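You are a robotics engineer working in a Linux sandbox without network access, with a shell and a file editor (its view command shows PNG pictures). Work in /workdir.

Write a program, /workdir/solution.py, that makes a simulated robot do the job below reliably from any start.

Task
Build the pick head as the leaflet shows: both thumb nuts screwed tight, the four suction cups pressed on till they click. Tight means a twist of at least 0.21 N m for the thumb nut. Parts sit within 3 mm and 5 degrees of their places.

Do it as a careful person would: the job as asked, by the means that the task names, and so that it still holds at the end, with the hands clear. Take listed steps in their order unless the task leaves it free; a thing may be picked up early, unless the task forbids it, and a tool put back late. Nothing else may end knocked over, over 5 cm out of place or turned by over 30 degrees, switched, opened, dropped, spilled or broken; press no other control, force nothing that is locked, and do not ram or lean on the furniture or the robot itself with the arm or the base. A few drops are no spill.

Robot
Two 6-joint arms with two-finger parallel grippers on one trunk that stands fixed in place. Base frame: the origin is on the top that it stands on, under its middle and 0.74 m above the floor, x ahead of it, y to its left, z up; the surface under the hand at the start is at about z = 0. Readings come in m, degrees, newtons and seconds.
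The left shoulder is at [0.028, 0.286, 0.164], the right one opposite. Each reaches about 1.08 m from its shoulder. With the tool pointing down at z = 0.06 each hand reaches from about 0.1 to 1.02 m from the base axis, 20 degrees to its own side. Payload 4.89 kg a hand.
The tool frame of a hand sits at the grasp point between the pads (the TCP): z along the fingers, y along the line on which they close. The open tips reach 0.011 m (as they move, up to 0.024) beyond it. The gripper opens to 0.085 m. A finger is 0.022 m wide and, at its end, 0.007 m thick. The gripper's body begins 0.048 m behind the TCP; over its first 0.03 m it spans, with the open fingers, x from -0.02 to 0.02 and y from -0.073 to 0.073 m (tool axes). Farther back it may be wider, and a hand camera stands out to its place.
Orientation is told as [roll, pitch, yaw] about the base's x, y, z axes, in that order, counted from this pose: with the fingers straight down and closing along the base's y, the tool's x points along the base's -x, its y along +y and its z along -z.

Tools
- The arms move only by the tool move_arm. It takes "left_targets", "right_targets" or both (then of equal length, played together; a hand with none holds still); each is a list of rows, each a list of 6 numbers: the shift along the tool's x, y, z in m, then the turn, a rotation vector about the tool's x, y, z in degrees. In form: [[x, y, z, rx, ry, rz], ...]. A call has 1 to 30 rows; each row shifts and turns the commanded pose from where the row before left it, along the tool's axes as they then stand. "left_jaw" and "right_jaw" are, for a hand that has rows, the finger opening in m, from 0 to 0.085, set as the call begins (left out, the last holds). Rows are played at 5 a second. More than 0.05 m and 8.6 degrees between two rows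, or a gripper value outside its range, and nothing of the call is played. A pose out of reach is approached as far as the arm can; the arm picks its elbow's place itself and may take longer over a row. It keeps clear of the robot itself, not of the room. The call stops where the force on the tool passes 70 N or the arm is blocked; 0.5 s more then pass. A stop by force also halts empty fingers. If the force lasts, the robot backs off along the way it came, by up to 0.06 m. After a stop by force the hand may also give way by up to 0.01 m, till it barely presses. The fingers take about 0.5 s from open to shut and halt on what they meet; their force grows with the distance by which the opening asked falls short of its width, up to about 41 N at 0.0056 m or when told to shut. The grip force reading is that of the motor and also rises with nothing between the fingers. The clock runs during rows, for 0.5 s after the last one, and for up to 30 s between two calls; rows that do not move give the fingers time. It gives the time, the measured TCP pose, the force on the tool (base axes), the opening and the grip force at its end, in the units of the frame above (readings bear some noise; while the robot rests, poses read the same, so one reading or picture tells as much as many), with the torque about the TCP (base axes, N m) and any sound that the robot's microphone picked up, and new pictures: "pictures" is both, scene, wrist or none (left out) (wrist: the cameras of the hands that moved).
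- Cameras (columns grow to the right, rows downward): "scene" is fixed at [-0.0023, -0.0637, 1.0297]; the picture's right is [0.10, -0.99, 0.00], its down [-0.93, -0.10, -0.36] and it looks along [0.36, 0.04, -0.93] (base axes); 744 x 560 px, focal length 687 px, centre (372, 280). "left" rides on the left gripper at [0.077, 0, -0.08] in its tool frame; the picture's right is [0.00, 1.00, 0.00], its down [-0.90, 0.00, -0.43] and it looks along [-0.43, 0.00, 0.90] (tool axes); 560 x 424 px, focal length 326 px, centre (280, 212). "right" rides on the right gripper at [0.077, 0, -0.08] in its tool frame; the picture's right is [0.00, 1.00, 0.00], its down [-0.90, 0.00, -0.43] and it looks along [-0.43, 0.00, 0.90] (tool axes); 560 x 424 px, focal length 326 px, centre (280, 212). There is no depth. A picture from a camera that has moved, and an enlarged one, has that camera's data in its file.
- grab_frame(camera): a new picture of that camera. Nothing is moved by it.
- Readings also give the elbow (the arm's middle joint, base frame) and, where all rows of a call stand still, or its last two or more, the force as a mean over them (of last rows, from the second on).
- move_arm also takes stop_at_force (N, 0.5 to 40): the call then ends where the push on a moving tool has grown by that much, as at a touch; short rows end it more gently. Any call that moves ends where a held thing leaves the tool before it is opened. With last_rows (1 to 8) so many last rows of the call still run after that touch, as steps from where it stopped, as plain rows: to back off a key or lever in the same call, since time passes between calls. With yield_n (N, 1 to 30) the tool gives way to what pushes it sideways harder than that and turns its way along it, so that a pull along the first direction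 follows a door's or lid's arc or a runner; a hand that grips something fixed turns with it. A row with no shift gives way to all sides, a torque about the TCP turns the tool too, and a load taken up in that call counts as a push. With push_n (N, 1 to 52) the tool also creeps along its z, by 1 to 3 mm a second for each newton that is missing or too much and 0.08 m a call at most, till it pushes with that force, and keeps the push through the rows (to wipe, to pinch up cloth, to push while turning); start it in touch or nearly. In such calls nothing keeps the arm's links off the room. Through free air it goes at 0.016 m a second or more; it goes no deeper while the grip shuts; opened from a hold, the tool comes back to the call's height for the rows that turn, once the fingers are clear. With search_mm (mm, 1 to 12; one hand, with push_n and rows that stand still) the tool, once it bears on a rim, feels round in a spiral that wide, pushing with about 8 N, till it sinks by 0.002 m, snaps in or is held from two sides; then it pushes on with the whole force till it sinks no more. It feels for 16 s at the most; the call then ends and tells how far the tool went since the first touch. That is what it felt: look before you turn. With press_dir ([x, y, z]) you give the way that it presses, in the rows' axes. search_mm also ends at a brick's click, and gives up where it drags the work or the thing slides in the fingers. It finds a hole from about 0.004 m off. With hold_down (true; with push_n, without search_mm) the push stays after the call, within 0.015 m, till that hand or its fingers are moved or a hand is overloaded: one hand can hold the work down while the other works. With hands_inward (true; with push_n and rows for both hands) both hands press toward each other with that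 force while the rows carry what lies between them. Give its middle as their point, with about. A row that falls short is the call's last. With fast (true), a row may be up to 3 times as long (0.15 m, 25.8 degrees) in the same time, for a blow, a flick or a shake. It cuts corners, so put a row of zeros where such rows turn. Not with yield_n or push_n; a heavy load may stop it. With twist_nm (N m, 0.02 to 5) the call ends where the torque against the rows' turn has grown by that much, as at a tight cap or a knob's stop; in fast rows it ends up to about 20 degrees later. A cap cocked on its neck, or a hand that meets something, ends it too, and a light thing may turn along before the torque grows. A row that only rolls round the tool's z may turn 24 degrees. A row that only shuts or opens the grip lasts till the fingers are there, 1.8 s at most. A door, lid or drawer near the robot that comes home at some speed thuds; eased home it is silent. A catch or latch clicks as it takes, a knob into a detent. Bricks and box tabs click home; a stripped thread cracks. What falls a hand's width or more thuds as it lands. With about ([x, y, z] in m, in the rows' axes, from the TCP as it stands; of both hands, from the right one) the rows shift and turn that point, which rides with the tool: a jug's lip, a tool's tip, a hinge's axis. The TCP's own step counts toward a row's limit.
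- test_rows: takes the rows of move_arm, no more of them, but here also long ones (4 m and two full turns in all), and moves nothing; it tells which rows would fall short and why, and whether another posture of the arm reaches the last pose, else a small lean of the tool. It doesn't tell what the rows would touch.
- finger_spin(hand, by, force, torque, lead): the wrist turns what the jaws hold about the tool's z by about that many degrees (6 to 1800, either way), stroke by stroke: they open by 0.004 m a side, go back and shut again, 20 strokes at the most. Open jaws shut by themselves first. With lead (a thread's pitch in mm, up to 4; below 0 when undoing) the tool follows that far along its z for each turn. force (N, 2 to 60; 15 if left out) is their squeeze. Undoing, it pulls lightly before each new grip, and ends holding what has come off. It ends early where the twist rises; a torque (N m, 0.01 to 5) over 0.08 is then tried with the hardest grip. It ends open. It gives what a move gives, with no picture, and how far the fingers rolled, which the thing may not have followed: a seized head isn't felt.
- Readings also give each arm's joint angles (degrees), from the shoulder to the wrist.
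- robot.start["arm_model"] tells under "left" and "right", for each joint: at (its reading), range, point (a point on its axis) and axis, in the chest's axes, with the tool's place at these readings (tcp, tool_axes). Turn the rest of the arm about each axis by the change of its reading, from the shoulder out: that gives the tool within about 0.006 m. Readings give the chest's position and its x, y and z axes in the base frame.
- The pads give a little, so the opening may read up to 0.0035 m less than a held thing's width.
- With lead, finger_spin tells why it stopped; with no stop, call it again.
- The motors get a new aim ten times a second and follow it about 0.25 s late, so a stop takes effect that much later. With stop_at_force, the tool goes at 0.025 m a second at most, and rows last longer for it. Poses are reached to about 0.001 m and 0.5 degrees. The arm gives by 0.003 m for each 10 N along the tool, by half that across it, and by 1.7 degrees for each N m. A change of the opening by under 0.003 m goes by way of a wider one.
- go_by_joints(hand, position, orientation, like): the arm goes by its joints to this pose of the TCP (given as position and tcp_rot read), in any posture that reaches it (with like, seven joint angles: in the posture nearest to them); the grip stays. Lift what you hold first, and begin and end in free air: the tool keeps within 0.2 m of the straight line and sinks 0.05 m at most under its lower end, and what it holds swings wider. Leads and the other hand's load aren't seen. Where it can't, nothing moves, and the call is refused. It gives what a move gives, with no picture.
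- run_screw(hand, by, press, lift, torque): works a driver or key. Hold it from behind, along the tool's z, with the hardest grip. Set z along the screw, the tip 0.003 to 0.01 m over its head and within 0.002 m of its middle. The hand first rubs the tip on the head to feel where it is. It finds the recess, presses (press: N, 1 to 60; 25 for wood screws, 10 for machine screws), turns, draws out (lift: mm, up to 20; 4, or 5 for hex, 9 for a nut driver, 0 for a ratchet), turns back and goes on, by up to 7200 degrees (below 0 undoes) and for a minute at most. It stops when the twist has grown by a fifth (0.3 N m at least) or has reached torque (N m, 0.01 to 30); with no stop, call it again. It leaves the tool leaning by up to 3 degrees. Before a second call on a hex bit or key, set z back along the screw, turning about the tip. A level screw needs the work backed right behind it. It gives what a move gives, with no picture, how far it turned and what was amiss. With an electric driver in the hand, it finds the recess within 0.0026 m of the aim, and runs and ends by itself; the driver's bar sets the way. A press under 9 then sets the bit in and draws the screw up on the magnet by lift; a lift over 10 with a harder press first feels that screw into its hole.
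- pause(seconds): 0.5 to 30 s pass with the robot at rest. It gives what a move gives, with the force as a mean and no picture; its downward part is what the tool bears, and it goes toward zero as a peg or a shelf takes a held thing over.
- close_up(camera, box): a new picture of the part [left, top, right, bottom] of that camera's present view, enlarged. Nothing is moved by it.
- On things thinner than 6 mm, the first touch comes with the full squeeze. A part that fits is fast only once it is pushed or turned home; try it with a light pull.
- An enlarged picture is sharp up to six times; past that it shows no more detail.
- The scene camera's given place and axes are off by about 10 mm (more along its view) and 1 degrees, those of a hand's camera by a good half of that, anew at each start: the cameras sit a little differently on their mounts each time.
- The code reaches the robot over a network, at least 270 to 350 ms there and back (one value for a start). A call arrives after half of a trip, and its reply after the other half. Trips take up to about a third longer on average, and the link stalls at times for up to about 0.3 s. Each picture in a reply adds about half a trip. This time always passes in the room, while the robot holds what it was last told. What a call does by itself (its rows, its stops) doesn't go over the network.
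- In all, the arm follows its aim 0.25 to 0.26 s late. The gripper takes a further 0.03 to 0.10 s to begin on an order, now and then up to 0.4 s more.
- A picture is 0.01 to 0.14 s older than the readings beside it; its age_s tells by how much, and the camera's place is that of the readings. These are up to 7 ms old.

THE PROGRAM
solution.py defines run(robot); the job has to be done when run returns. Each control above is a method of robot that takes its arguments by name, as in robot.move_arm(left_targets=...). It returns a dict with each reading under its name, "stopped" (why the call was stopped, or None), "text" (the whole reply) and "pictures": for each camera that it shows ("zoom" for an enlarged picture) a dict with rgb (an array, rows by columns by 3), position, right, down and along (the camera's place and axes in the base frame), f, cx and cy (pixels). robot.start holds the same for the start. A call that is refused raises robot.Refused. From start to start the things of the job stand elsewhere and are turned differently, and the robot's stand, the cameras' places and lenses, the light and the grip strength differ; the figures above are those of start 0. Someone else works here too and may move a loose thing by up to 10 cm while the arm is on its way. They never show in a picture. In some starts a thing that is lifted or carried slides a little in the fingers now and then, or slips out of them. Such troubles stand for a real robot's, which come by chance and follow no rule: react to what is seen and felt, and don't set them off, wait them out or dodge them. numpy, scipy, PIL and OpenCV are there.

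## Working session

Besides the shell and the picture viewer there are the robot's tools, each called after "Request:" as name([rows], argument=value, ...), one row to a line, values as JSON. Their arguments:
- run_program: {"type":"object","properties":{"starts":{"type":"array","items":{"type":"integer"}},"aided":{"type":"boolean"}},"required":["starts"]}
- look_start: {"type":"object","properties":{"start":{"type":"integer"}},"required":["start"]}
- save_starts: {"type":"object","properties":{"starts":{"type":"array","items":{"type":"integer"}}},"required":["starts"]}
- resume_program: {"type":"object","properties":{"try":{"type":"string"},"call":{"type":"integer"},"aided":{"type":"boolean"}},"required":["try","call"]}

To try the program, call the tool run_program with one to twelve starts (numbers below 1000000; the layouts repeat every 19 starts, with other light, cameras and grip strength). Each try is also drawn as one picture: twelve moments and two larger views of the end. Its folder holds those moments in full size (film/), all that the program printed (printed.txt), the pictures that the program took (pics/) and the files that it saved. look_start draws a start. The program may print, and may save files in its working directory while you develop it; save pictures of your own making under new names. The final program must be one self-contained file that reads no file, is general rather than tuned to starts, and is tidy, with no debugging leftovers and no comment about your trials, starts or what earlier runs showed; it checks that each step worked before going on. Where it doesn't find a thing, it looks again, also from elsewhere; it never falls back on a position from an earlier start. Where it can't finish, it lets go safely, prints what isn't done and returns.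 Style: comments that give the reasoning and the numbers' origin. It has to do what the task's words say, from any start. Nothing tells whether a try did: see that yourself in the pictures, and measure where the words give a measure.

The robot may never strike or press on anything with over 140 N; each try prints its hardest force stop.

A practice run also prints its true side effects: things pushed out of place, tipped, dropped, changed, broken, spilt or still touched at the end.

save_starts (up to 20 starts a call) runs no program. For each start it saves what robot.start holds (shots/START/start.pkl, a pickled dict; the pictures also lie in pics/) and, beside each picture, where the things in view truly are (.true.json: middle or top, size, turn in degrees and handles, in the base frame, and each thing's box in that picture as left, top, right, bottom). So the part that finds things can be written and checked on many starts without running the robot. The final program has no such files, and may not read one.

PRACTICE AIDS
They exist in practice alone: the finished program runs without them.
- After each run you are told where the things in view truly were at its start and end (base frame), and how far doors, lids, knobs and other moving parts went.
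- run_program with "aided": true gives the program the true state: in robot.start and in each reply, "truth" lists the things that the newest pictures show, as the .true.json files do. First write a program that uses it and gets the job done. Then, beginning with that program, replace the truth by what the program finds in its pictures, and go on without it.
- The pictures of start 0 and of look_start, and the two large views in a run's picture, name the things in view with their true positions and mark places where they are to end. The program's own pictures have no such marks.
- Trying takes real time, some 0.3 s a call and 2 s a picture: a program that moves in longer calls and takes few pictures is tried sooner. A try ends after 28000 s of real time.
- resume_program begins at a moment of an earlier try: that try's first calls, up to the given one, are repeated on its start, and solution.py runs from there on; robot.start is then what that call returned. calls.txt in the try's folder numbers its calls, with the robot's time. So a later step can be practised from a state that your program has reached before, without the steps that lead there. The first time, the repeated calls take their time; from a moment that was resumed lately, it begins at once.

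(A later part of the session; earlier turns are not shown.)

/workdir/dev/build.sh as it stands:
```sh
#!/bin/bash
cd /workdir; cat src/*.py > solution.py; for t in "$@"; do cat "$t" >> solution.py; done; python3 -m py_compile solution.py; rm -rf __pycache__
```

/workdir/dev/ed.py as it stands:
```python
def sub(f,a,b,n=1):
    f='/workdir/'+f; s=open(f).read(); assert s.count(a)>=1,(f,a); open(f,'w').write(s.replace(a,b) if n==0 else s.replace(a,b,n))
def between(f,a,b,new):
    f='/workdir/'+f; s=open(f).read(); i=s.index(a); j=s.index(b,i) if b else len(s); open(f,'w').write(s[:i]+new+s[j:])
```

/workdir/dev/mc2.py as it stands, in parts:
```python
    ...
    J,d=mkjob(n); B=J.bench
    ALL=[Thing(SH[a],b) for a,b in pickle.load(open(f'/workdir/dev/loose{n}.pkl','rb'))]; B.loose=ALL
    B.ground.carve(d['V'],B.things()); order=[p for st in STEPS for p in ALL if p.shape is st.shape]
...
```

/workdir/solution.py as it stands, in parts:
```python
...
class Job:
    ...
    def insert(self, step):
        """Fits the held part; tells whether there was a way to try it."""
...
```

View /workdir/pics/m.png

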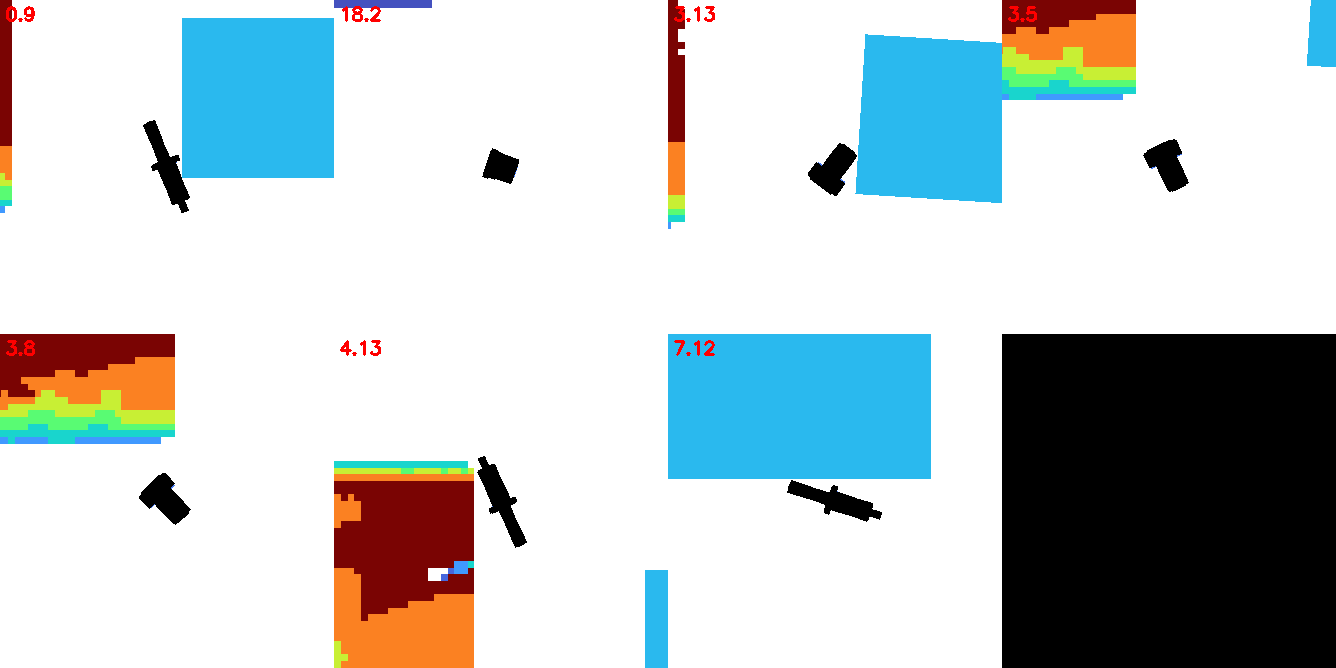

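```bash
cd /workdir; cat dev/tail_drop.py; cat dev/tail_break.py; cat dev/lg.sh; grep -n -E "finger_spin" runs/018_start30/log.txt | cut -c1-330
```

```text
# ---- dev only: practise the recovery by letting each part go once
_rng = np.random.default_rng(); _pick = Job.pick
def _pk2(self, part, targets, stance):
    _pick(self, part, targets, stance); h = self.hand; key = (part.shape.name, len(self.bench.fitted))
    if key in _S.setdefault('dropped', set()) or _rng.random() > 0.8 and part.shape is not PLATE: _S['dropped'].add(key); return
    _S['dropped'].add(key)
    if _rng.random() < 0.3 and (s := plan_place(h, targets)):
        path = h.route(h.linkage.inverse(s.hover)[0], h.opening)
        if path is not None: h.follow(path[:_rng.integers(1, len(path) + 1)])
    h.move(nudged(h.aim, np.r_[0, 0, 0, _rng.normal(0, 0.02 if part.shape is PLATE else 0.13, 2), 0]))
    h.play([shifted(h.aim, np.r_[_rng.normal(0, .008, 2), 0.005])], h.width + 0.008, fast=True); h.set_jaw(0)
    raise Setback(f'DROP {part.shape.name}')
Job.pick = _pk2
Job.slack_nuts = lambda self: []
def print(*a):
    L(*a)
    if 'DROP' not in a[0]: _bi.print(f"[{_t():.0f}]", *a)
import os as _os
_tighten = Job.tighten
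def _tt(self):
    nut = self.slack_nuts()[0]; _tighten(self); h = self.hand
    if self.slack_nuts() or _S.get('broke'): return
    _S['broke'] = 1
    g = h.aim.copy(); g[:3, 3] = carry(self.bench.body.pose @ nut.pose, UP * (0.004 + tip_reach(.0276)))
    h.move(shifted(g, .02 * UP), .036, rest=1); h.feel(g); h.set_jaw(0)
    for sign, n in ((1, 3), (-1, 14)):
        out = []
        for i in range(n):
            r = h.play([h.aim @ frame(turn(UP, sign * (1.0 if i < 8 else 3)))], rest=4, twist_nm=.4); out.append(f"{h.reading('tcp_rot')[2]:.1f}:{h.reading('wrist_torque')[2]}")
        print('twist', sign, *out)
    h.let_go(.04); nut.pose[2, 3] = 0.06
Job.tighten = _tt
#!/bin/bash
# lg.sh run from to : condensed log
awk -v a=${2:-0} -v b=${3:-99999} '{t=substr($0,2,7)+0} t>=a && t<=b' runs/$1/log.txt | grep -v -E "${4:-XXXX}" | sed -E 's/  +/ /g; s/move_arm //; s/stop_at_force/saf/; s/^\[ ?([0-9]+)\.[0-9] c[0-9]+\]/\1/; s/the commanded pose.*//' | cut -c1-${W:-170}
151:[ 664.9 c319]     finger_spin l {'by': 1800, 'lead': 1.25, 'torque': 0.32} at [277.7 105.3  88.3] [-0.1, -0.6, 174.6] op41.4 F[0.4, 0.3, 1.0] T0.05 fingers rolled: 1040.0 strokes: 7
152:[ 725.4 c320]     finger_spin l {'by': 1800, 'lead': 1.25, 'torque': 0.32} at [276.3 105.1  84. ] [-0.9, -0.1, 174.0] op41.4 F[-0.5, 0.0, 0.1] T0.0 fingers rolled: 1080.0 strokes: 7
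153:[ 794.7 c321]     finger_spin l {'by': 1800, 'lead': 1.25, 'torque': 0.32} at [276.8 105.4  83.8] [0.6, -0.1, -8.7] op41.4 F[-0.8, -0.9, -0.1] T-0.01 fingers rolled: 41.0 strokes: 2 stopped: the twist at the wrist rose to the torque asked for
159:[ 828.8 c330]     finger_spin l {'by': 1800, 'lead': 1.25, 'torque': 0.32} at [280.1 -93.7  89.4] [0.7, 0.5, 151.4] op41.3 F[0.5, -0.2, 0.2] T0.04 fingers rolled: 1050.0 strokes: 7
160:[ 889.4 c331]     finger_spin l {'by': 1800, 'lead': 1.25, 'torque': 0.32} at [279.  -93.9  85.8] [0.0, -0.7, 151.3] op41.3 F[0.9, -0.1, 1.8] T-0.01 fingers rolled: 1080.0 strokes: 7
161:[ 958.7 c332]     finger_spin l {'by': 1800, 'lead': 1.25, 'torque': 0.32} at [279.3 -94.3  85.7] [0.1, 0.3, -24.2] op41.3 F[-0.1, -0.8, 0.6] T0.01 fingers rolled: 41.0 strokes: 2 stopped: the twist at the wrist rose to the torque asked for
```

```bash
cd /workdir; python3 - <<'EOF'
import sys; sys.path.insert(0,'/workdir/dev')
from ed import *
sub('dev/tail_drop.py',"key = (part.shape.name, len(self.bench.fitted))\n","key = (part.shape.name, len(self.bench.fitted))\n    if not h.load: return\n")
EOF
dev/build.sh dev/tail_log.py dev/tail_drop.py; python3 -c "import ast;ast.parse(open('solution.py').read())"
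```

```text
(no output)
```

Request:
run_program(starts=[24,27], aided=true)

```text
start 24: the program ran to its end; ended at 1627 s after 740 calls; force stops 0; side effects: none; picture: runs/019_start24/film.png
truly, at the start (base frame, m): guide bush middle [0.374, 0.034, 0.014], turned 97.0 degrees; nozzle stem middle [0.126, 0.037, 0.029], turned -29.0 degrees; guide bush middle [0.419, -0.071, 0.014], turned -164.0 degrees; nozzle stem middle [0.396, 0.108, 0.029], turned 35.0 degrees; guide bush middle [0.396, -0.135, 0.014], turned 36.0 degrees; nozzle stem middle [0.066, -0.041, 0.029], turned -157.0 degrees; guide bush middle [0.451, -0.266, 0.014], turned -177.0 degrees; nozzle stem middle [0.139, -0.132, 0.029], turned -91.0 degrees; keeper plate middle [0.4, -0.295, 0.018], turned -90.0 degrees; suction cup middle [0.358, -0.4, 0.009], turned 167.0 degrees; suction cup middle [0.322, -0.438, 0.009], turned -127.0 degrees; suction cup middle [0.399, -0.499, 0.009], turned -164.0 degrees; thumb nut middle [0.301, -0.713, 0.007], turned 146.0 degrees; thumb nut middle [0.449, -0.459, 0.007], turned -69.0 degrees; leaflet middle [0.6, -0.25, 0.133], turned -91.0 degrees; nozzle rack middle [0.295, -0.05, 0.016], turned -90.0 degrees
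truly, at the end (base frame, m): nozzle stem middle [0.28, -0.349, 0.049], turned -27.0 degrees; nozzle stem middle [0.28, -0.277, 0.049], turned -88.0 degrees; nozzle stem middle [0.28, -0.313, 0.049], turned -107.0 degrees; nozzle stem middle [0.28, -0.241, 0.049], turned -120.0 degrees; keeper plate middle [0.28, -0.296, 0.053], turned -90.0 degrees; suction cup middle [0.358, -0.4, 0.009], turned 167.0 degrees; suction cup middle [0.322, -0.438, 0.009], turned -127.0 degrees; suction cup middle [0.356, -0.579, 0.008], turned 62.0 degrees; thumb nut middle [0.28, -0.395, 0.071], turned -179.0 degrees; thumb nut middle [0.278, -0.167, 0.01], turned -109.0 degrees
[620] setback: the right arm stopped: stopped in row 2 (right hand): the held thing left the tool; the commanded pose is now the measured one
[869] setback: a nozzle stem isn't where it was
[908] setback: a nozzle stem isn't where it was
[950] setback: a nozzle stem isn't where it was
[1442] setback: the right arm stopped: stopped in row 1 (right hand): the held thing left the tool; the commanded pose is now the measured one
[1557] setback: the thumb nut doesn't look seated
[1585] setback: a thumb nut isn't where it was
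[1620] setback: a thumb nut isn't where it was
[1620] stopped: too many setbacks
[1627] not done: 1 x thumb nut to fit, 4 x suction cup to fit
[1627] fitted 10 real 1777 cpu 269 calls 740

start 27: the program ran to its end; ended at 1676 s after 829 calls; force stops 0; side effects: none; picture: runs/019_start27/film.png
truly, at the start (base frame, m): guide bush middle [0.251, 0.396, 0.014], turned -94.0 degrees; nozzle stem middle [0.438, 0.399, 0.029], turned -41.0 degrees; guide bush middle [0.177, 0.241, 0.014], turned -73.0 degrees; nozzle stem middle [0.436, 0.291, 0.029], turned 28.0 degrees; guide bush middle [0.43, 0.233, 0.014], turned -45.0 degrees; nozzle stem middle [0.196, 0.006, 0.029], turned 174.0 degrees; guide bush middle [0.207, -0.14, 0.014], turned 30.0 degrees; nozzle stem middle [0.422, 0.106, 0.029], turned -60.0 degrees; keeper plate middle [0.424, -0.041, 0.018], turned -79.0 degrees; suction cup middle [0.175, -0.335, 0.009], turned 131.0 degrees; suction cup middle [0.256, -0.164, 0.019], turned -111.0 degrees; suction cup middle [0.142, -0.128, 0.009], turned 91.0 degrees; suction cup middle [0.391, -0.379, 0.009], turned -25.0 degrees; thumb nut middle [0.155, -0.241, 0.007], turned -139.0 degrees; thumb nut middle [0.449, -0.191, 0.007], turned 176.0 degrees; leaflet middle [0.612, 0.077, 0.133], turned -95.0 degrees
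truly, at the end (base frame, m): nozzle stem middle [0.28, 0.023, 0.049], turned -2.0 degrees; guide bush middle [0.28, 0.059, 0.032], turned -117.0 degrees; nozzle stem middle [0.28, -0.049, 0.049], turned 115.0 degrees; nozzle stem middle [0.28, -0.013, 0.049], turned -163.0 degrees; nozzle stem middle [0.28, 0.059, 0.049], turned -57.0 degrees; keeper plate middle [0.281, 0.004, 0.053], turned -90.0 degrees; suction cup middle [0.175, -0.335, 0.009], turned 131.0 degrees; suction cup middle [0.256, -0.164, 0.019], turned -111.0 degrees; suction cup middle [0.142, -0.128, 0.009], turned 91.0 degrees; suction cup middle [0.391, -0.379, 0.009], turned -25.0 degrees; thumb nut middle [0.28, -0.095, 0.071], turned -156.0 degrees; thumb nut middle [0.46, 0.0, 0.014], turned 60.0 degrees
[1668] stopped: too many setbacks
[1676] not done: 1 x thumb nut to fit, 4 x suction cup to fit
[1676] fitted 10 real 2015 cpu 178 calls 829
```

```bash
cd /workdir; W=150 dev/lg.sh 019_start27 150 9999 "track_body|  spot |spot_parts|recover|recheck|move_arm|insert|examine|review" | awk '/pick/{printf "\n"} {sub(/^[0-9]+ /,""); printf "%s | ",$0}' | cut -c1-520
```

```text
setback: DROP guide bush | #7 search bush [ 225.9 -268.3 9.4] t78.0 L0.86 | record bush [ 225.9 -268.3 9.4] t78.0 err [-0.1 -0.3 0.4] true tilt 77 | 
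pick bush [176.2 240.1 13.4] t0.0 right [176. 240. 37.] lean0 jaw34 f0 w22 gf0 | #9 load bush [278.4 58.6 101.8] t0.2 d[0. 0. 0.] 0.0 L0.80 | #12 seat bush [279.8 58.4 31.3] t0.2 L0.94  | record bush [279.8 58.4 31.3] t0.2 err [-0.2 -0.6 -0.7] true tilt 0 | 
pick bush [429.6 233. 13.4] t0.0 right [430. 233. 37.] lean0 jaw34 f0 w22 gf0 | #14 load bush [278.6 21.7 105.4] t0.1 d[0. 0. 0.] 0.0 L0.78 | #17 seat bush [279.5 22.9 31.2] t0.2 L0.95  | record bush [279.5 22.9 31.2] t0.2 err [-0.5 -0.1 -0.8] true tilt 0 | 
pick bush [250.1 395.8 13.4] t0.0 left [253. 392. 39.] lean15 jaw34 f6 w22 gf2 | setback: DROP guide bush | #19 search bush [242.9 499. 21.7] t4.6 L0.35 | #20 search bush [247.1 541.2 26.6] t116.7 L0.37 | #21 search bush [245. 578.9 18.5] t17.8 L0.32 | #22 search bush [222.8 366.5 9.4] t78.0 L0.87 | record bush [222.8 366.5 9.4] t78.0 err [-0.2 0.5 0.4] true tilt 77 | 
pick bush [222.8 366.5 9.4] t78.0 left [236. 357. 29.] lean18 jaw34 f16 w22 gf4 | #24 load bush [280. -49.6 106.8] t0.4 d[ 0. -0. 0.] 0.0 L0.71 | #27 seat bush [279.5 -49. 31.4] t0.1 L0.87  | record bush [279.5 -49. 31.4] t0.1 err [-0.5 -0. -0.6] true tilt 0 | 
pick bush [ 225.9 -268.3 9.4] t78.0 left [ 235. -249. 31.] lean49 jaw29 f32 w22 gf16 | setback: DROP guide bush | #29 search bush [ 233. -192. 9.9] t89.1 L0.69 | record bush [ 233. -192. 9.9] t89.1 err [-0. -0. -0.1] true tilt 89 | 
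pick bush [ 233. -192. 9.9] t89.1 left [ 221. -189. 29.] lean29 jaw29 f39 w22 gf9 | set_down | #32 load bush [ 200.9 -221.7 77.4] t0.4 d[0. 0. 0.] 0.0 L0.88 | #33 search bush [ 200.6 -220.5 13.4] t0.3 L1.03 | record bush [ 200.6 -220.5 13.4] t0.3 err [-0.4 -0.5 -0.6] true tilt 0 | 
pick bush [ 200.6 -220.5 13.4] t0.3 left [ 201. -220. 37.] lean0 jaw34 f0 w22 gf0 | #36 load bush [277.9 -13.1 103.7] t0.1 d[0. 0. 0.] 0.0 L0.71 | #39 seat bush [280. -13.2 31.1] t0.2 L0.95  | record bush [280. -13.2 31.1] t0.2 err [ 0. -0.2 -0.9] true tilt 0 | 
pick stem [196.1 5. 29.3] t0.0 left [196. 5. 55.] lean0 jaw24 f2 w12 gf2 | setback: DROP nozzle stem | record stem [193.9 5.2 29.3] t0.0 err [-0.1 0.2 0.3] true tilt 0 | 
pick stem [193.9 5.2 29.3] t0.0 left [194. 5. 55.] lean0 jaw24 f2 w12 gf2 | #43 load stem [280.3 -12.1 118.9] t0.3 d[ 0. -0. -0.] 0.0 L0.53 | #46 seat stem [279.6 -13.1 50.4] t0.2 L0.66  | record stem [279.6 -13.1 50.4] t0.2 err [ 0.6 -0.1 1.4] true tilt 0 | 
pick stem [422.2 106.1 29.2] t0.0 left [422. 106. 55.] lean0 jaw24 f2 w12 gf2 | setback: DROP nozzle stem | record stem [384.7 91.4 29.3] t0.0 err [-0.3 0.4 0.3] true tilt 0 | 
pick stem [384.7 91.4 29.3] t0.0 left [385. 91. 55.] lean0 jaw24 f2 w12 gf2 | #53 load stem [279.5 60.1 117.4] t0.2 d[ 0. -0. 0.] 0.0 L0.55 | #56 seat stem [280.4 58.2 50. ] t0.2 L0.66  | record stem [280.4 58.2 50. ] t0.2 err [-0.6 -0.8 1. ] true tilt 0 | 
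pick stem [435.7 291.4 29.2] t0.0 left [436. 291. 55.] lean0 jaw24 f2 w12 gf2 | setback: DROP nozzle stem | record stem [438.3 293.5 29.3] t0.0 err [0.3 0.5 0.3] true tilt 0 | 
pick stem [437.4 398.9 29.2] t0.0 left [437. 399. 55.] lean0 jaw24 f2 w12 gf2 | #59 load stem [282.7 21.8 117.2] t0.2 d[ 0. -0. -0.] 0.0 L0.56 | #62 seat stem [279.2 22.5 49.8] t0.2 L0.71  | record stem [279.2 22.5 49.8] t0.2 err [-0.8 -0.5 0.8] true tilt 0 | 
pick stem [438.3 293.5 29.3] t0.0 left [438. 293. 55.] lean0 jaw24 f2 w12 gf2 | #64 load stem [279.4 -48.8 121.3] t0.3 d[ 0. 0. -0.] 0.0 L0.54 | #67 seat stem [280. -49.2 50.6] t0.2 L0.67  | record stem [280. -49.2 50.6] t0.2 err [-0. -0.2 1.6] true tilt 0 | 
pick plate [424.5 -41.2 17.7] t0.3 left [424. -41. 32.] lean0 jaw42 f0 w30 gf0 | setback: DROP keeper plate | record plate [425.5 -42.6 17.8] t0.3 err [-0.5 0.4 -0.2] true tilt 0 | 
pick plate [425.5 -42.6 17.8] t0.3 left [425. -43. 32.] lean0 jaw42 f0 w30 gf0 | #70 load plate [345. 5.8 117.7] t0.1 d[-0. -0. 0.] 0.0 L0.91 | #73 seat plate [280.5 4.5 52.6] t0.3 L0.94  | record plate [280.5 4.5 52.6] t0.3 err [-0.5 0.5 -0.4] true tilt 0 | 
pick nut [ 449.2 -190.8 7. ] t0.0 left [ 449. -191. 26.] lean0 jaw40 f2 w28 gf2 | setback: DROP thumb nut | record nut [338.9 -99.6 7. ] t0.0 err [-0.1 -0.6 -0. ] true tilt 180 | 
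pick nut [338.9 -99.6 7. ] t0.0 left [ 339. -100. 26.] lean0 jaw40 f2 w28 gf2 | 
pick nut [ 155. -241.8 7. ] t0.0 left [ 155. -242. 26.] lean0 jaw40 f2 w28 gf2 | #77 load nut [279.3 -93.8 136.1] t0.2 d[-0. 0. 0.] 0.0 L0.76 | #80 seat nut [279.9 -95.1 71. ] t0.2 L0.84  | record nut [279.9 -95.1 71. ] t0.2 err [-0.1 -0.1 0. ] true tilt 0 | 
pick nut [339.4 -99.1 7. ] t180.0 left [347. -95. 28.] lean30 jaw40 f31 w28 gf18 | set_down | #82 load nut [379.1 -79.7 80.1] t90.2 d[-0. -0. 0.] 0.0 L0.76 | #83 search nut [382. -80.6 13.9] t90.0 L0.96 | record nut [382. -80.6 13.9] t90.0 err [-0. 0.4 -0.1] true tilt 90 | 
pick nut [382. -80.6 13.9] t90.0 left [382. -70. 29.] lean30 jaw40 f15 w28 gf2 | #85 load nut [278.1 105.6 137.7] t0.3 d[0. 0. 0.] 0.0 L0.54 | refind_body | #87 refind_body body [283.8 7.2 35.5] t0.0 d[-0.6 -0.3] 0.5 L0.43  | #88 load nut [286.5 105.8 135.6] t0.1 d[ 0. 0. -0.] 0.0 L0.49 | refind_body | #90 refind_body body [283.4 6.8 35.5] t0.0 d[-0.4 -0.4] 0.6 L0.46  | #91 load nut [287.4 107.2 136.3] t0.1 d[0. 0. 0.] 0.0 L0.46 | refind_body | #93 refind_body body [283.2 6.1 35.5] t0.0 d[-0.2 -0.7] 0.7 L0.44  | #9
pick nut [200.2 160.3 13.8] t89.6 right [209. 155. 29.] lean30 jaw40 f15 w28 gf2 | #100 load nut [279.2 105.5 136.7] t0.2 d[ 0. 0. -0.] 0.0 L0.67 | refind_body | #102 refind_body body [273.1 5.7 35.5] t0.0 d[0.5 0.3] -0.2 L0.47  | #103 load nut [279.6 105.6 136.3] t0.2 d[ 0. -0. -0.] 0.0 L0.67 | refind_body | #105 refind_body body [270.9 5.8 35.5] t0.0 d[0.4 0.1] -0.3 L0.47  | #106 load nut [276.3 105.5 134.2] t0.1 d[ 0. -0. 0.] 0.0 L0.67 | refind_body | #108 refind_body body [271.3 3.4 35.5] t0.0 d[0.4 0.1] -0.4 L
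pick nut [459.7 -3.9 13.9] t90.2 right [450. 1. 29.] lean30 jaw40 f15 w28 gf2 | #115 load nut [277.5 107.2 136.9] t0.2 d[0. 0. 0.] 0.0 L0.67 | refind_body | #117 refind_body body [272.1 3.8 35.5] t0.0 d[0.4 0.2] -0.5 L0.47  | #118 load nut [277.9 104. 135.6] t0.2 d[0. 0. 0.] 0.0 L0.69 | refind_body | #120 refind_body body [272.3 6.4 35.5] t0.0 d[0.2 0.1] -0.6 L0.47  | #121 load nut [278.7 106.7 136.8] t0.2 d[-0. 0. 0.] 0.0 L0.67 | refind_body | #123 refind_body body [272.6 4. 35.5] t0.0 d[0.3 0.1] -0.6 L0.45  | #12
pick nut [459.2 -2.7 13.9] t90.2 right [450. 2. 29.] lean30 jaw40 f15 w28 gf2 | #130 load nut [277.6 104.7 136. ] t0.2 d[0. 0. 0.] 0.0 L0.58 | refind_body | #132 refind_body body [273.4 4.1 35.5] t0.0 d[0.4 0. ] -0.2 L0.43  | #133 load nut [279.2 105.2 136.2] t0.1 d[-0. -0. 0.] 0.0 L0.58 | refind_body | #135 refind_body body [271. 4.1 35.5] t0.0 d[ 0.1 -0.1] -0.4 L0.44  | #136 load nut [277.8 103. 136.1] t0.2 d[0. 0. 0.] 0.0 L0.57 | refind_body | #138 refind_body body [273.9 4. 35.5] t0.0 d[ 0.4 -0.1] -0.2 L0.46  |
pick nut [459.4 -1.2 14.2] t90.3 right [450. 4. 29.] lean30 jaw40 f15 w28 gf2 | #145 load nut [278.2 102.9 134.6] t0.3 d[0. 0. 0.] 0.0 L0.62 | refind_body | #147 refind_body body [272. 4.3 35.5] t0.0 d[0.3 0.2] -0.5 L0.47  | #148 load nut [277.4 103.6 135.2] t0.1 d[ 0. -0. -0.] 0.0 L0.59 | refind_body | #150 refind_body body [272.2 6.5 35.5] t0.0 d[ 0.2 -0.3] -0.6 L0.45  | #151 load nut [278.5 105.5 135.8] t0.1 d[0. 0. 0.] 0.0 L0.58 | refind_body | #153 refind_body body [272.5 6.5 35.5] t0.0 d[0.3 0.1] -0.6 L0.46  
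pick nut [461.8 3.2 13.8] t90.2 right [453. 8. 29.] lean30 jaw40 f15 w28 gf2 | #160 load nut [278. 103.6 137.1] t0.1 d[0. 0. 0.] 0.0 L0.61 | refind_body | #162 refind_body body [273.4 6.3 35.5] t0.0 d[ 0.5 -0. ] -0.3 L0.47  | #163 load nut [280. 106.5 136.7] t0.1 d[ 0. -0. 0.] 0.0 L0.61 | refind_body | #165 refind_body body [271.3 6.2 35.5] t0.0 d[ 0.4 -0.1] -0.4 L0.48  | #166 load nut [278.2 106.5 135.2] t0.1 d[0. 0. 0.] 0.0 L0.61 | refind_body | #168 refind_body body [271.7 6.3 35.5] t0.0 d[0.4 0.1] -0.4 L0.47  |
pick nut [ 424.6 -198.6 13.3] t90.0 right [ 425. -188. 28.] lean30 jaw40 f15 w28 gf2 | #175 load nut [273.5 106.2 135.8] t0.1 d[0. 0. 0.] 0.0 L0.65 | refind_body | #177 refind_body body [272. 6.3 35.5] t0.0 d[ 0.4 -0.1] -0.6 L0.45  | #178 load nut [278.9 105.8 136.6] t0.4 d[ 0. 0. -0.] 0.0 L0.63 | refind_body | #180 refind_body body [272.2 6.4 35.5] t0.0 d[0.2 0.1] -0.5 L0.47  | #181 load nut [278.9 106.4 136.7] t0.1 d[ 0. -0. 0.] 0.0 L0.64 | refind_body | #183 refind_body body [272.5 6.4 35.5] t0.0 d[ 0.2 -0.1] -0
pick nut [459.7 -0.4 13.3] t90.3 right [450. 5. 28.] lean30 jaw40 f15 w28 gf2 | #190 load nut [278.9 103. 135.8] t0.1 d[-0. 0. 0.] 0.0 L0.71 | refind_body | #192 refind_body body [273.1 3.8 35.5] t0.0 d[ 0.2 -0.1] -0.4 L0.45  | #193 load nut [279.2 103.4 135.9] t0.2 d[ 0. 0. -0.] 0.0 L0.70 | refind_body | #195 refind_body body [273.3 4. 35.5] t0.0 d[0.2 0.2] -0.2 L0.44  | #196 load nut [279.8 104.3 135.2] t0.2 d[ 0. 0. -0.] 0.0 L0.71 | refind_body | #198 refind_body body [273.5 4.1 35.5] t0.0 d[0.2 0.1] -0.2 L0.43 
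```

```bash
cd /workdir; grep -E "#8[6-9] |#9[0-9] " runs/019_start27/log.txt | cut -c1-150 | head -8; cat dev/ev.py; cd dev; python3 ev.py 600 2 019_start27 86 87; cd ..; W=150 dev/lg.sh 019_start24 150 9999 "track_body|  spot |spot_parts|recover|move_arm|insert|examine|review|record.*t0|load|seat " | awk '/pick/{printf "\n"} {sub(/^[0-9]+ /,""); printf "%s | ",$0}' | sed -E 's/_rck.recheck/rc/g' | cut -c1-620
```

```text
[ 905.3 c460]   #86 approach/track_body body [279.4   5.   35.5] t0.0 d[0. 0.] 0.0 L0.17 NO
[ 916.7 c464]   #87 refind_body body [283.8   7.2  35.5] t0.0 d[-0.6 -0.3] 0.5 L0.43 
[ 921.0 c467]   #88 load nut [286.5 105.8 135.6] t0.1 d[ 0.  0. -0.] 0.0 L0.49
[ 921.0 c467]   #89 approach/track_body body [283.8   7.2  35.5] t0.0 d[0. 0.] 0.0 L0.01 NO
[ 931.8 c471]   #90 refind_body body [283.4   6.8  35.5] t0.0 d[-0.4 -0.4] 0.6 L0.46 
[ 935.9 c474]   #91 load nut [287.4 107.2 136.3] t0.1 d[0. 0. 0.] 0.0 L0.46
[ 935.9 c474]   #92 approach/track_body body [283.4   6.8  35.5] t0.0 d[0. 0.] 0.0 L0.04 NO
[ 946.9 c478]   #93 refind_body body [283.2   6.1  35.5] t0.0 d[-0.2 -0.7] 0.7 L0.44 
from off import *
ims=[]; size=int(sys.argv[1]); cols=int(sys.argv[2])
for a in sys.argv[3:]:
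    if '_' in a: E=events(a); continue
    e=E[int(a.rstrip('r'))]; vs,t,o=unpack(e)
    for v in vs:
        im=overlay(v,t,o,size,marks=a[-1]!='r'); cv2.putText(im,a,(4,16),0,.55,(0,255,255),1); ims.append(im)
mont(ims,cols)
#1 survey rack [295.4 -50.2 16. ] t0.0 d[ 0.4 -0.1] -0.0 L0.99  | #2 survey board [ 294.7 -539.9 8. ] t0.0 d[-0.3 0.1] -0.1 L0.92  | 
pick bush [ 450.8 -266.3 13.5] t0.0 left [ 451. -266. 37.] lean0 jaw34 f0 w22 gf0 | #3 rc bush [ 451. -265.8 13.5] t0.0 d[0.2 0.5] 0.0 L0.93  | #4 rc plate [ 399.9 -294.6 18. ] t0.0 d[-0.2 0.4] 0.0 L0.98  | set_down | #6 search bush [ 465.6 -260. 13.5] t0.0 L0.91 | 
pick bush [ 465.6 -260. 13.5] t0.0 left [ 466. -260. 37.] lean0 jaw34 f0 w22 gf0 | #7 rc bush [ 465.8 -260.2 13.5] t0.0 d[ 0.2 -0.1] 0.0 L0.94  | 
pick bush [ 396. -135. 13.5] t0.0 left [ 396. -135. 37.] lean0 jaw34 f0 w22 gf0 | #12 rc bush [ 395.9 -135.2 13.5] t0.0 d[-0.1 -0.3] -0.0 L0.91  | #13 rc plate [ 399.7 -295.1 18. ] t0.0 d[-0.2 -0.5] 0.1 L0.84  | setback: DROP guide bush | #15 search bush [ 409.5 -127.8 13.5] t180.0 L0.91 | record bush [ 409.5 -127.8 13.5] t180.0 err [-0.5 0.2 -0.5] true tilt 180 | 
pick bush [419.3 -71.8 13.5] t0.0 right [419. -72. 37.] lean0 jaw34 f0 w22 gf0 | #16 rc bush [418.8 -71.2 13.4] t0.0 d[-0.5 0.6] -0.0 L0.94  | #17 rc bush [ 409.4 -127.7 13.5] t180.0 d[-0.1 0.1] 0.0 L0.88  | 
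pick bush [374.4 33.3 13.4] t0.0 right [374. 33. 37.] lean0 jaw34 f0 w22 gf0 | #22 rc bush [374.3 34.2 13.4] t0.0 d[-0.1 0.9] -0.0 L0.94  | setback: DROP guide bush | 
pick bush [374.2 43.9 13.5] t0.0 right [374. 44. 37.] lean0 jaw34 f0 w22 gf0 | #23 rc bush [374.4 43.7 13.5] t0.0 d[ 0.2 -0.2] -0.0 L0.95  | 
pick bush [ 409.4 -127.7 13.5] t180.0 right [ 414. -146. 36.] lean45 jaw26 f43 w14 gf27 | #28 rc bush [ 409.4 -127.4 13.5] t180.0 d[0.1 0.3] -0.0 L0.94  | setback: DROP guide bush | #30 search bush [ 373.5 -171.5 9.4] t78.0 L0.87 | record bush [ 373.5 -171.5 9.4] t78.0 err [-0.5 0.5 0.4] true tilt 77 | 
pick bush [ 373.5 -171.5 9.4] t78.0 right [ 382. -151. 31.] lean18 jaw29 f30 w22 gf15 | #31 rc bush [ 373.6 -171.9 9.4] t78.0 d[ 0.1 -0.4] -0.0 L0.90  | #32 rc plate [ 399.9 -295.6 18. ] t0.0 d[ 0.3 -0.5] 0.0 L0.97  | 
pick stem [ 139.2 -132.4 29.3] t0.0 left [ 139. -132. 55.] lean0 jaw24 f3 w12 gf2 | #37 rc stem [ 139.4 -132.3 29.3] t0.0 d[0.3 0.1] -0.0 L0.67  | 
pick stem [126. 37.9 29.2] t0.0 left [131. 37. 57.] lean15 jaw24 f10 w12 gf5 | #42 rc stem [125.5 37.2 29.2] t0.0 d[-0.5 -0.7] 0.0 L0.76  | setback: DROP nozzle stem | #43 search stem [151.3 -15.2 8.8] t98.0 L0.58 | record stem [151.3 -15.2 8.8] t98.0 err [ 0.3 -0.2 -0.2] true tilt 98 | 
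pick stem [395.5 108.1 29.2] t0.0 right [396. 108. 55.] lean0 jaw24 f2 w12 gf2 | #44 rc stem [395.9 107.7 29.2] t0.0 d[ 0.4 -0.4] -0.0 L0.67  | 
pick stem [151.3 -15.2 8.8] t98.0 right [164. -39. 28.] lean38 jaw24 f33 w12 gf18 | #49 rc stem [151.4 -15.5 8.8] t98.0 d[ 0.1 -0.2] -0.2 L0.58  | setback: the right arm stopped: stopped in row 2 (right hand): the held thing left the tool;  | #50 search stem [268.2 -29.1 26.1] t151.0 L0.32 | #51 search stem [270.2 11.3 34.4] t27.7 L0.31 | #52 search stem [146.5 -10.4 8.8] t98.0 L0.58 | record stem [146.5 -10.4 8.8] t98.0 err [-0.5 -0.4 -0.2] true tilt 98 | 
pick stem [146.5 -10.4 8.8] t98.0 right [167. -28. 28.] lean38 jaw24 f33 w12 gf18 | #53 rc stem [146.6 -10.4 8.8] t98.0 d[ 0. -0.] 0.0 L0.58  | setback: DROP nozzle stem | #54 search stem [269.2 -70.5 26. ] t149.9 L0.39 | #55 search stem [ 269.2 -112.5 26.4] t149.9 L0.35 | #56 search stem [267.3 13.2 23.8] t150.6 L0.29 | #57 search stem [268.6 -28.9 26.5] t151.0 L0.32 | #58 search stem [145.6 -18.9 8.8] t98.0 L0.56 | record stem [145.6 -18.9 8.8] t98.0 err [-0.4 0.1 -0.2] true tilt 98 | 
pick stem [145.6 -18.9 8.8] t98.0 right [166. -37. 28.] lean38 jaw24 f33 w12 gf18 | #59 rc stem [145.6 -19.1 8.8] t98.0 d[ 0.1 -0.1] -0.0 L0.59  | 
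pick stem [ 66.8 -41.1 29.3] t0.0 left [ 77. -49. 55.] lean30 jaw24 f72 w12 gf11 | #64 rc stem [ 66.8 -41.1 29.3] t0.0 d[0. 0.] 0.0 L0.11 NO | setback: a nozzle stem isn't where it was | #65 search stem [ 66.8 -41.3 29.8] t0.2 L1.03 | 
pick stem [ 66.8 -41.3 29.8] t0.2 left [ 78. -49. 56.] lean30 jaw24 f67 w12 gf11 | #66 rc stem [ 66.8 -41.3 29.8] t0.2 d[0. 0.] 0.0 L0.19 NO | setback: a nozzle stem isn't where it was | #67 search stem [ 66.6 -41.2 29.3] t0.2 L1.02 | 
pick stem [ 66.6 -41.2 29.3] t0.2 left [ 78. -49. 55.] lean30 jaw24 f67 w12 gf11 | #68 rc stem [ 66.6 -41.2 29.3] t0.2 d[0. 0.] 0.0 L0.19 NO | setback: a nozzle stem isn't where it was | #69 search stem [ -30.6 -215.7 37.3] t139.6 L0.14 | #70 search stem [ 66.3 -41.1 27. ] t0.2 L1.01 | 
pick stem [ 66.3 -41.1 27. ] t0.2 left [ 77. -49. 53.] lean30 jaw24 f68 w12 gf11 | #71 rc stem [ 66.4 -41.4 27. ] t0.2 d[ 0.1 -0.3] 0.0 L0.92  | setback: DROP nozzle stem | 
pick stem [ 166.5 -208.3 29.3] t0.0 left [ 170. -205. 57.] lean15 jaw24 f10 w12 gf5 | #73 rc stem [ 166.4 -208.4 29.3] t0.0 d[-0.1 -0.1] -0.0 L0.64  | 
pick plate [ 399.9 -295.6 18. ] t0.0 left [ 400. -296. 32.] lean0 jaw42 f4 w30 gf0 | #78 rc plate [ 399.9 -295.3 18. ] t0.0 d[0.1 0.3] 0.0 L0.98  | setback: DROP keeper plate | 
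pick plate [ 400.9 -293.6 18.4] t0.4 left [ 401. -294. 32.] lean0 jaw42 f4 w30 gf0 | #80 rc plate [ 400.8 -293.5 18.4] t0.4 d[-0.1 0. ] 0.0 L0.98  | 
pick nut [ 448.9 -459.2 7. ] t0.0 right [ 449. -459. 26.] lean0 jaw40 f2 w28 gf2 | #85 rc nut [ 448.7 -459.6 7. ] t0.0 d[-0.2 -0.4] -0.0 L0.85  | setback: DROP thumb nut | #87 search cup [ 356.4 -578.8 8.4] t86.0 L0.66 | record cup [ 356.4 -578.8 8.4] t86.0 err [0.4 0.2 0.4] true tilt 86 | 
pick nut [ 408.6 -508.8 7. ] t0.0 right [ 409. -509. 26.] lean0 jaw40 f2 w28 gf2 | #88 rc nut [ 410.3 -508.4 7. ] t0.0 d[1.7 0.4] -39.7 L0.67  | recheck changed nut [ 408.6 -509.3 7. ] t180.0 | 
pick nut [ 300.4 -712.7 7. ] t0.0 right [ 300. -713. 26.] lean0 jaw40 f2 w28 gf2 | #89 rc nut [ 300.7 -712.7 7. ] t0.0 d[0.2 0. ] -0.0 L0.84  | 
pick nut [ 408.6 -509.3 7. ] t180.0 right [ 405. -502. 28.] lean30 jaw40 f32 w28 gf18 | #94 rc nut [ 408.4 -509.3 7. ] t180.0 d[-0.2 0. ] 0.0 L0.89  | setback: DROP thumb nut | 
pick nut [ 421.4 -524.1 7. ] t0.0 right [ 421. -524. 26.] lean0 jaw40 f2 w28 gf2 | #95 rc nut [ 421. -525.6 7. ] t0.0 d[-0.4 -1.5] -38.9 L0.72  | recheck changed nut [ 422.3 -524.4 7. ] t180.0 | 
pick nut [ 422.3 -524.4 7. ] t180.0 right [ 418. -517. 28.] lean30 jaw40 f32 w28 gf18 | #96 rc nut [ 421.9 -524.2 7. ] t180.0 d[-0.4 0.1] 0.0 L0.89  | set_down | #98 search nut [421.7 -79.2 14.3] t90.4 L0.97 | record nut [421.7 -79.2 14.3] t90.4 err [-0.3 -0.2 0.3] true tilt 90 | 
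pick nut [421.7 -79.2 14.3] t90.4 right [422. -69. 29.] lean30 jaw40 f15 w28 gf2 | #99 rc nut [421.9 -78.9 14.3] t90.4 d[0.2 0.3] -0.0 L0.75  | refind_body | #102 refind_body body [ 275.2 -282.1 35.5] t0.0 d[0. 0.4] -0.3 L0.42  | refind_body | #105 refind_body body [ 275.3 -285.1 35.5] t0.0 d[ 0.1 -0.5] -0.3 L0.43  | refind_body | #108 refind_body body [ 275.2 -282.1 35.5] t0.0 d[-0.1 0.5] -0.3 L0.39  | refind_body | #111 refind_body body [ 277.8 -285. 35.5] t0.0 d[ 0.1 -0.4] 0.4 L0.41  | set_down | #113 search nut [ 402.8 -161.8 14.3] t90.0 L0.86 | record nut [ 402.8 -161.8 14.3] t90.0 err [-0.2 0.2 0.3] true ti
pick nut [ 402.8 -161.8 14.3] t90.0 right [ 408. -153. 29.] lean30 jaw40 f15 w28 gf2 | #114 rc nut [ 402.8 -161.9 14.3] t90.0 d[ 0. -0.1] 0.0 L0.79  | setback: the right arm stopped: stopped in row 1 (right hand): the held thing left the tool;  | #116 search nut [ 332.3 -182.9 13.3] t90.0 L0.74 | record nut [ 332.3 -182.9 13.3] t90.0 err [ 0.3 0.1 -0.7] true tilt 90 | 
pick nut [ 332.3 -182.9 13.3] t90.0 right [ 337. -184. 31.] lean15 jaw26 f14 w14 gf12 | #117 rc nut [ 332.6 -182.9 13.3] t90.0 d[0.3 0. ] 0.3 L0.72  | set_down | #119 search nut [ 401.4 -160.4 13.9] t89.1 L0.91 | record nut [ 401.4 -160.4 13.9] t89.1 err [ 0.4 -0.4 -0.1] true tilt 90 | 
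pick nut [ 401.4 -160.4 13.9] t89.1 right [ 401. -171. 29.] lean29 jaw40 f15 w28 gf2 | #120 rc nut [ 401.4 -160.3 13.9] t89.1 d[0. 0.2] 0.1 L0.75  | #125 search nut [ 278.4 -165.8 10.3] t21.6 L0.73 | record nut [ 278.4 -165.8 10.3] t21.6 err [0.4 1.2 0.3] true tilt 30 | setback: the thumb nut doesn't look seated | 
pick nut [ 278.5 -166.2 10.3] t21.6 right [ 278. -154. 32.] lean8 jaw32 f33 w28 gf17 | #128 rc nut [ 278.5 -166.2 10.3] t21.6 d[0. 0.] 0.0 L0.18 NO | setback: a thumb nut isn't where it was | #130 search nut [ 278.4 -166.6 10.2] t20.9 L0.69 | record nut [ 278.4 -166.6 10.2] t20.9 err [0.4 0.4 0.2] true tilt 30 | 
pick nut [ 278.4 -166.6 10.2] t20.9 right [ 278. -155. 32.] lean6 jaw35 f24 w28 gf17 | #131 rc nut [ 278.4 -166.6 10.2] t20.9 d[0. 0.] 0.0 L0.09 NO | setback: a thumb nut isn't where it was | stopped: too many setbacks | finish | not done: 1 x thumb nut to fit, 4 x suction cup to fit | fitted 10 real 1777 cpu 269 calls 740 | 
```

View /workdir/pics/m.png

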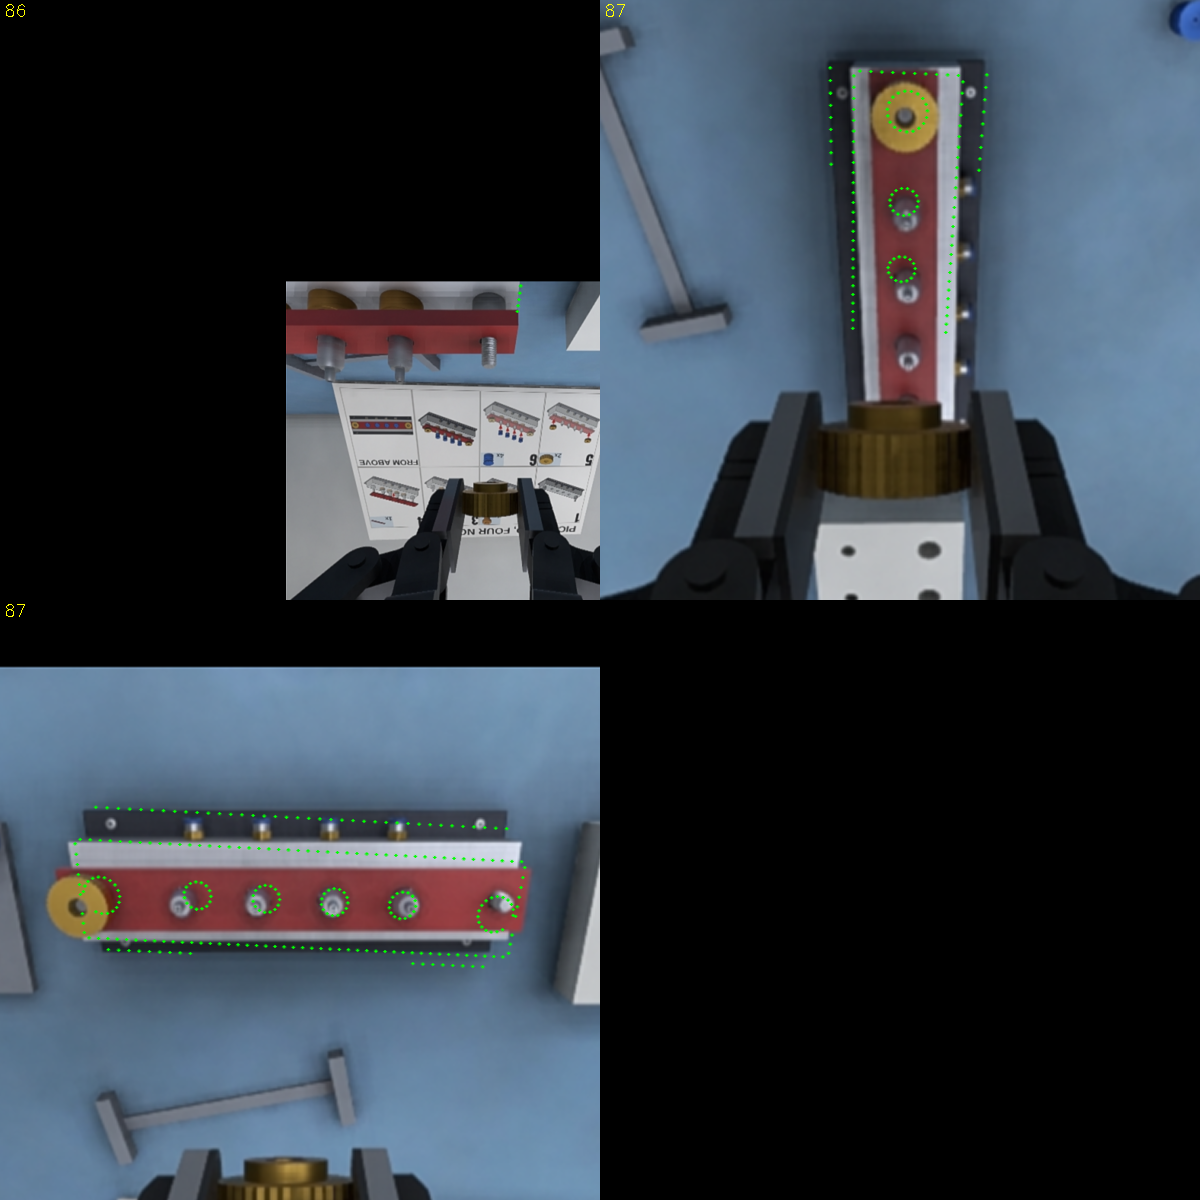

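```bash
cd /workdir/dev; python3 ev.py 400 4 019_start24 64 66 68 71 128 131 130 130r; grep -E "#5 |#6 |set_down" ../runs/019_start24/log.txt | head -4 | cut -c1-200; sed -n '/pick bush \[ 450.8/,/#6 /p' ../runs/019_start24/log.txt | cut -c1-200
```

```text
[ 220.8 c68] set_down
[ 223.3 c71]   #5 load bush [ 460.  -259.8   78.8] t0.4 d[0. 0. 0.] 0.0 L0.01
[ 234.7 c80]   #6 search bush [ 465.6 -260.    13.5] t0.0 L0.91
[1305.9 c584] set_down
[ 191.9 c61] pick bush [ 450.8 -266.3   13.5] t0.0 left [ 451. -266.   37.] lean0 jaw34 f0 w22 gf0
[ 210.1 c64]   #3 _rck/recheck bush [ 451.  -265.8   13.5] t0.0 d[0.2 0.5] 0.0 L0.93 
[ 210.1 c64]   #4 _rck/recheck plate [ 399.9 -294.6   18. ] t0.0 d[-0.2  0.4] 0.0 L0.98 
[ 213.8 c66]     move_arm l {'stop_at_force': 6} at [ 449.9 -264.5   35.1] [-0.2, -0.1, 17.1] op34.3 F[-0.1, -0.5, -0.7] T0.04
[ 218.1 c67]     move_arm l {'left_jaw': 0.0} at [ 450.  -264.7   35.4] [-0.2, -0.1, 17.1] op21.5 F[0.3, 0.5, -0.1] T0.01
[ 220.8 c68] insert
[ 220.8 c68] set_down
[ 223.3 c71]   #5 load bush [ 460.  -259.8   78.8] t0.4 d[0. 0. 0.] 0.0 L0.01
[ 223.3 c72]     move_arm l {'stop_at_force': 6} at [ 459.5 -260.   100.7] [0.2, 0.2, 15.1] op0.2 F[0.4, 0.1, 0.2] T-0.02 stopped in row 1 (left hand): the held thing left the tool; the commanded pose
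[ 228.2 c74] examine [ 460. -260.   79.]
[ 234.7 c80]   #6 search bush [ 465.6 -260.    13.5] t0.0 L0.91
```

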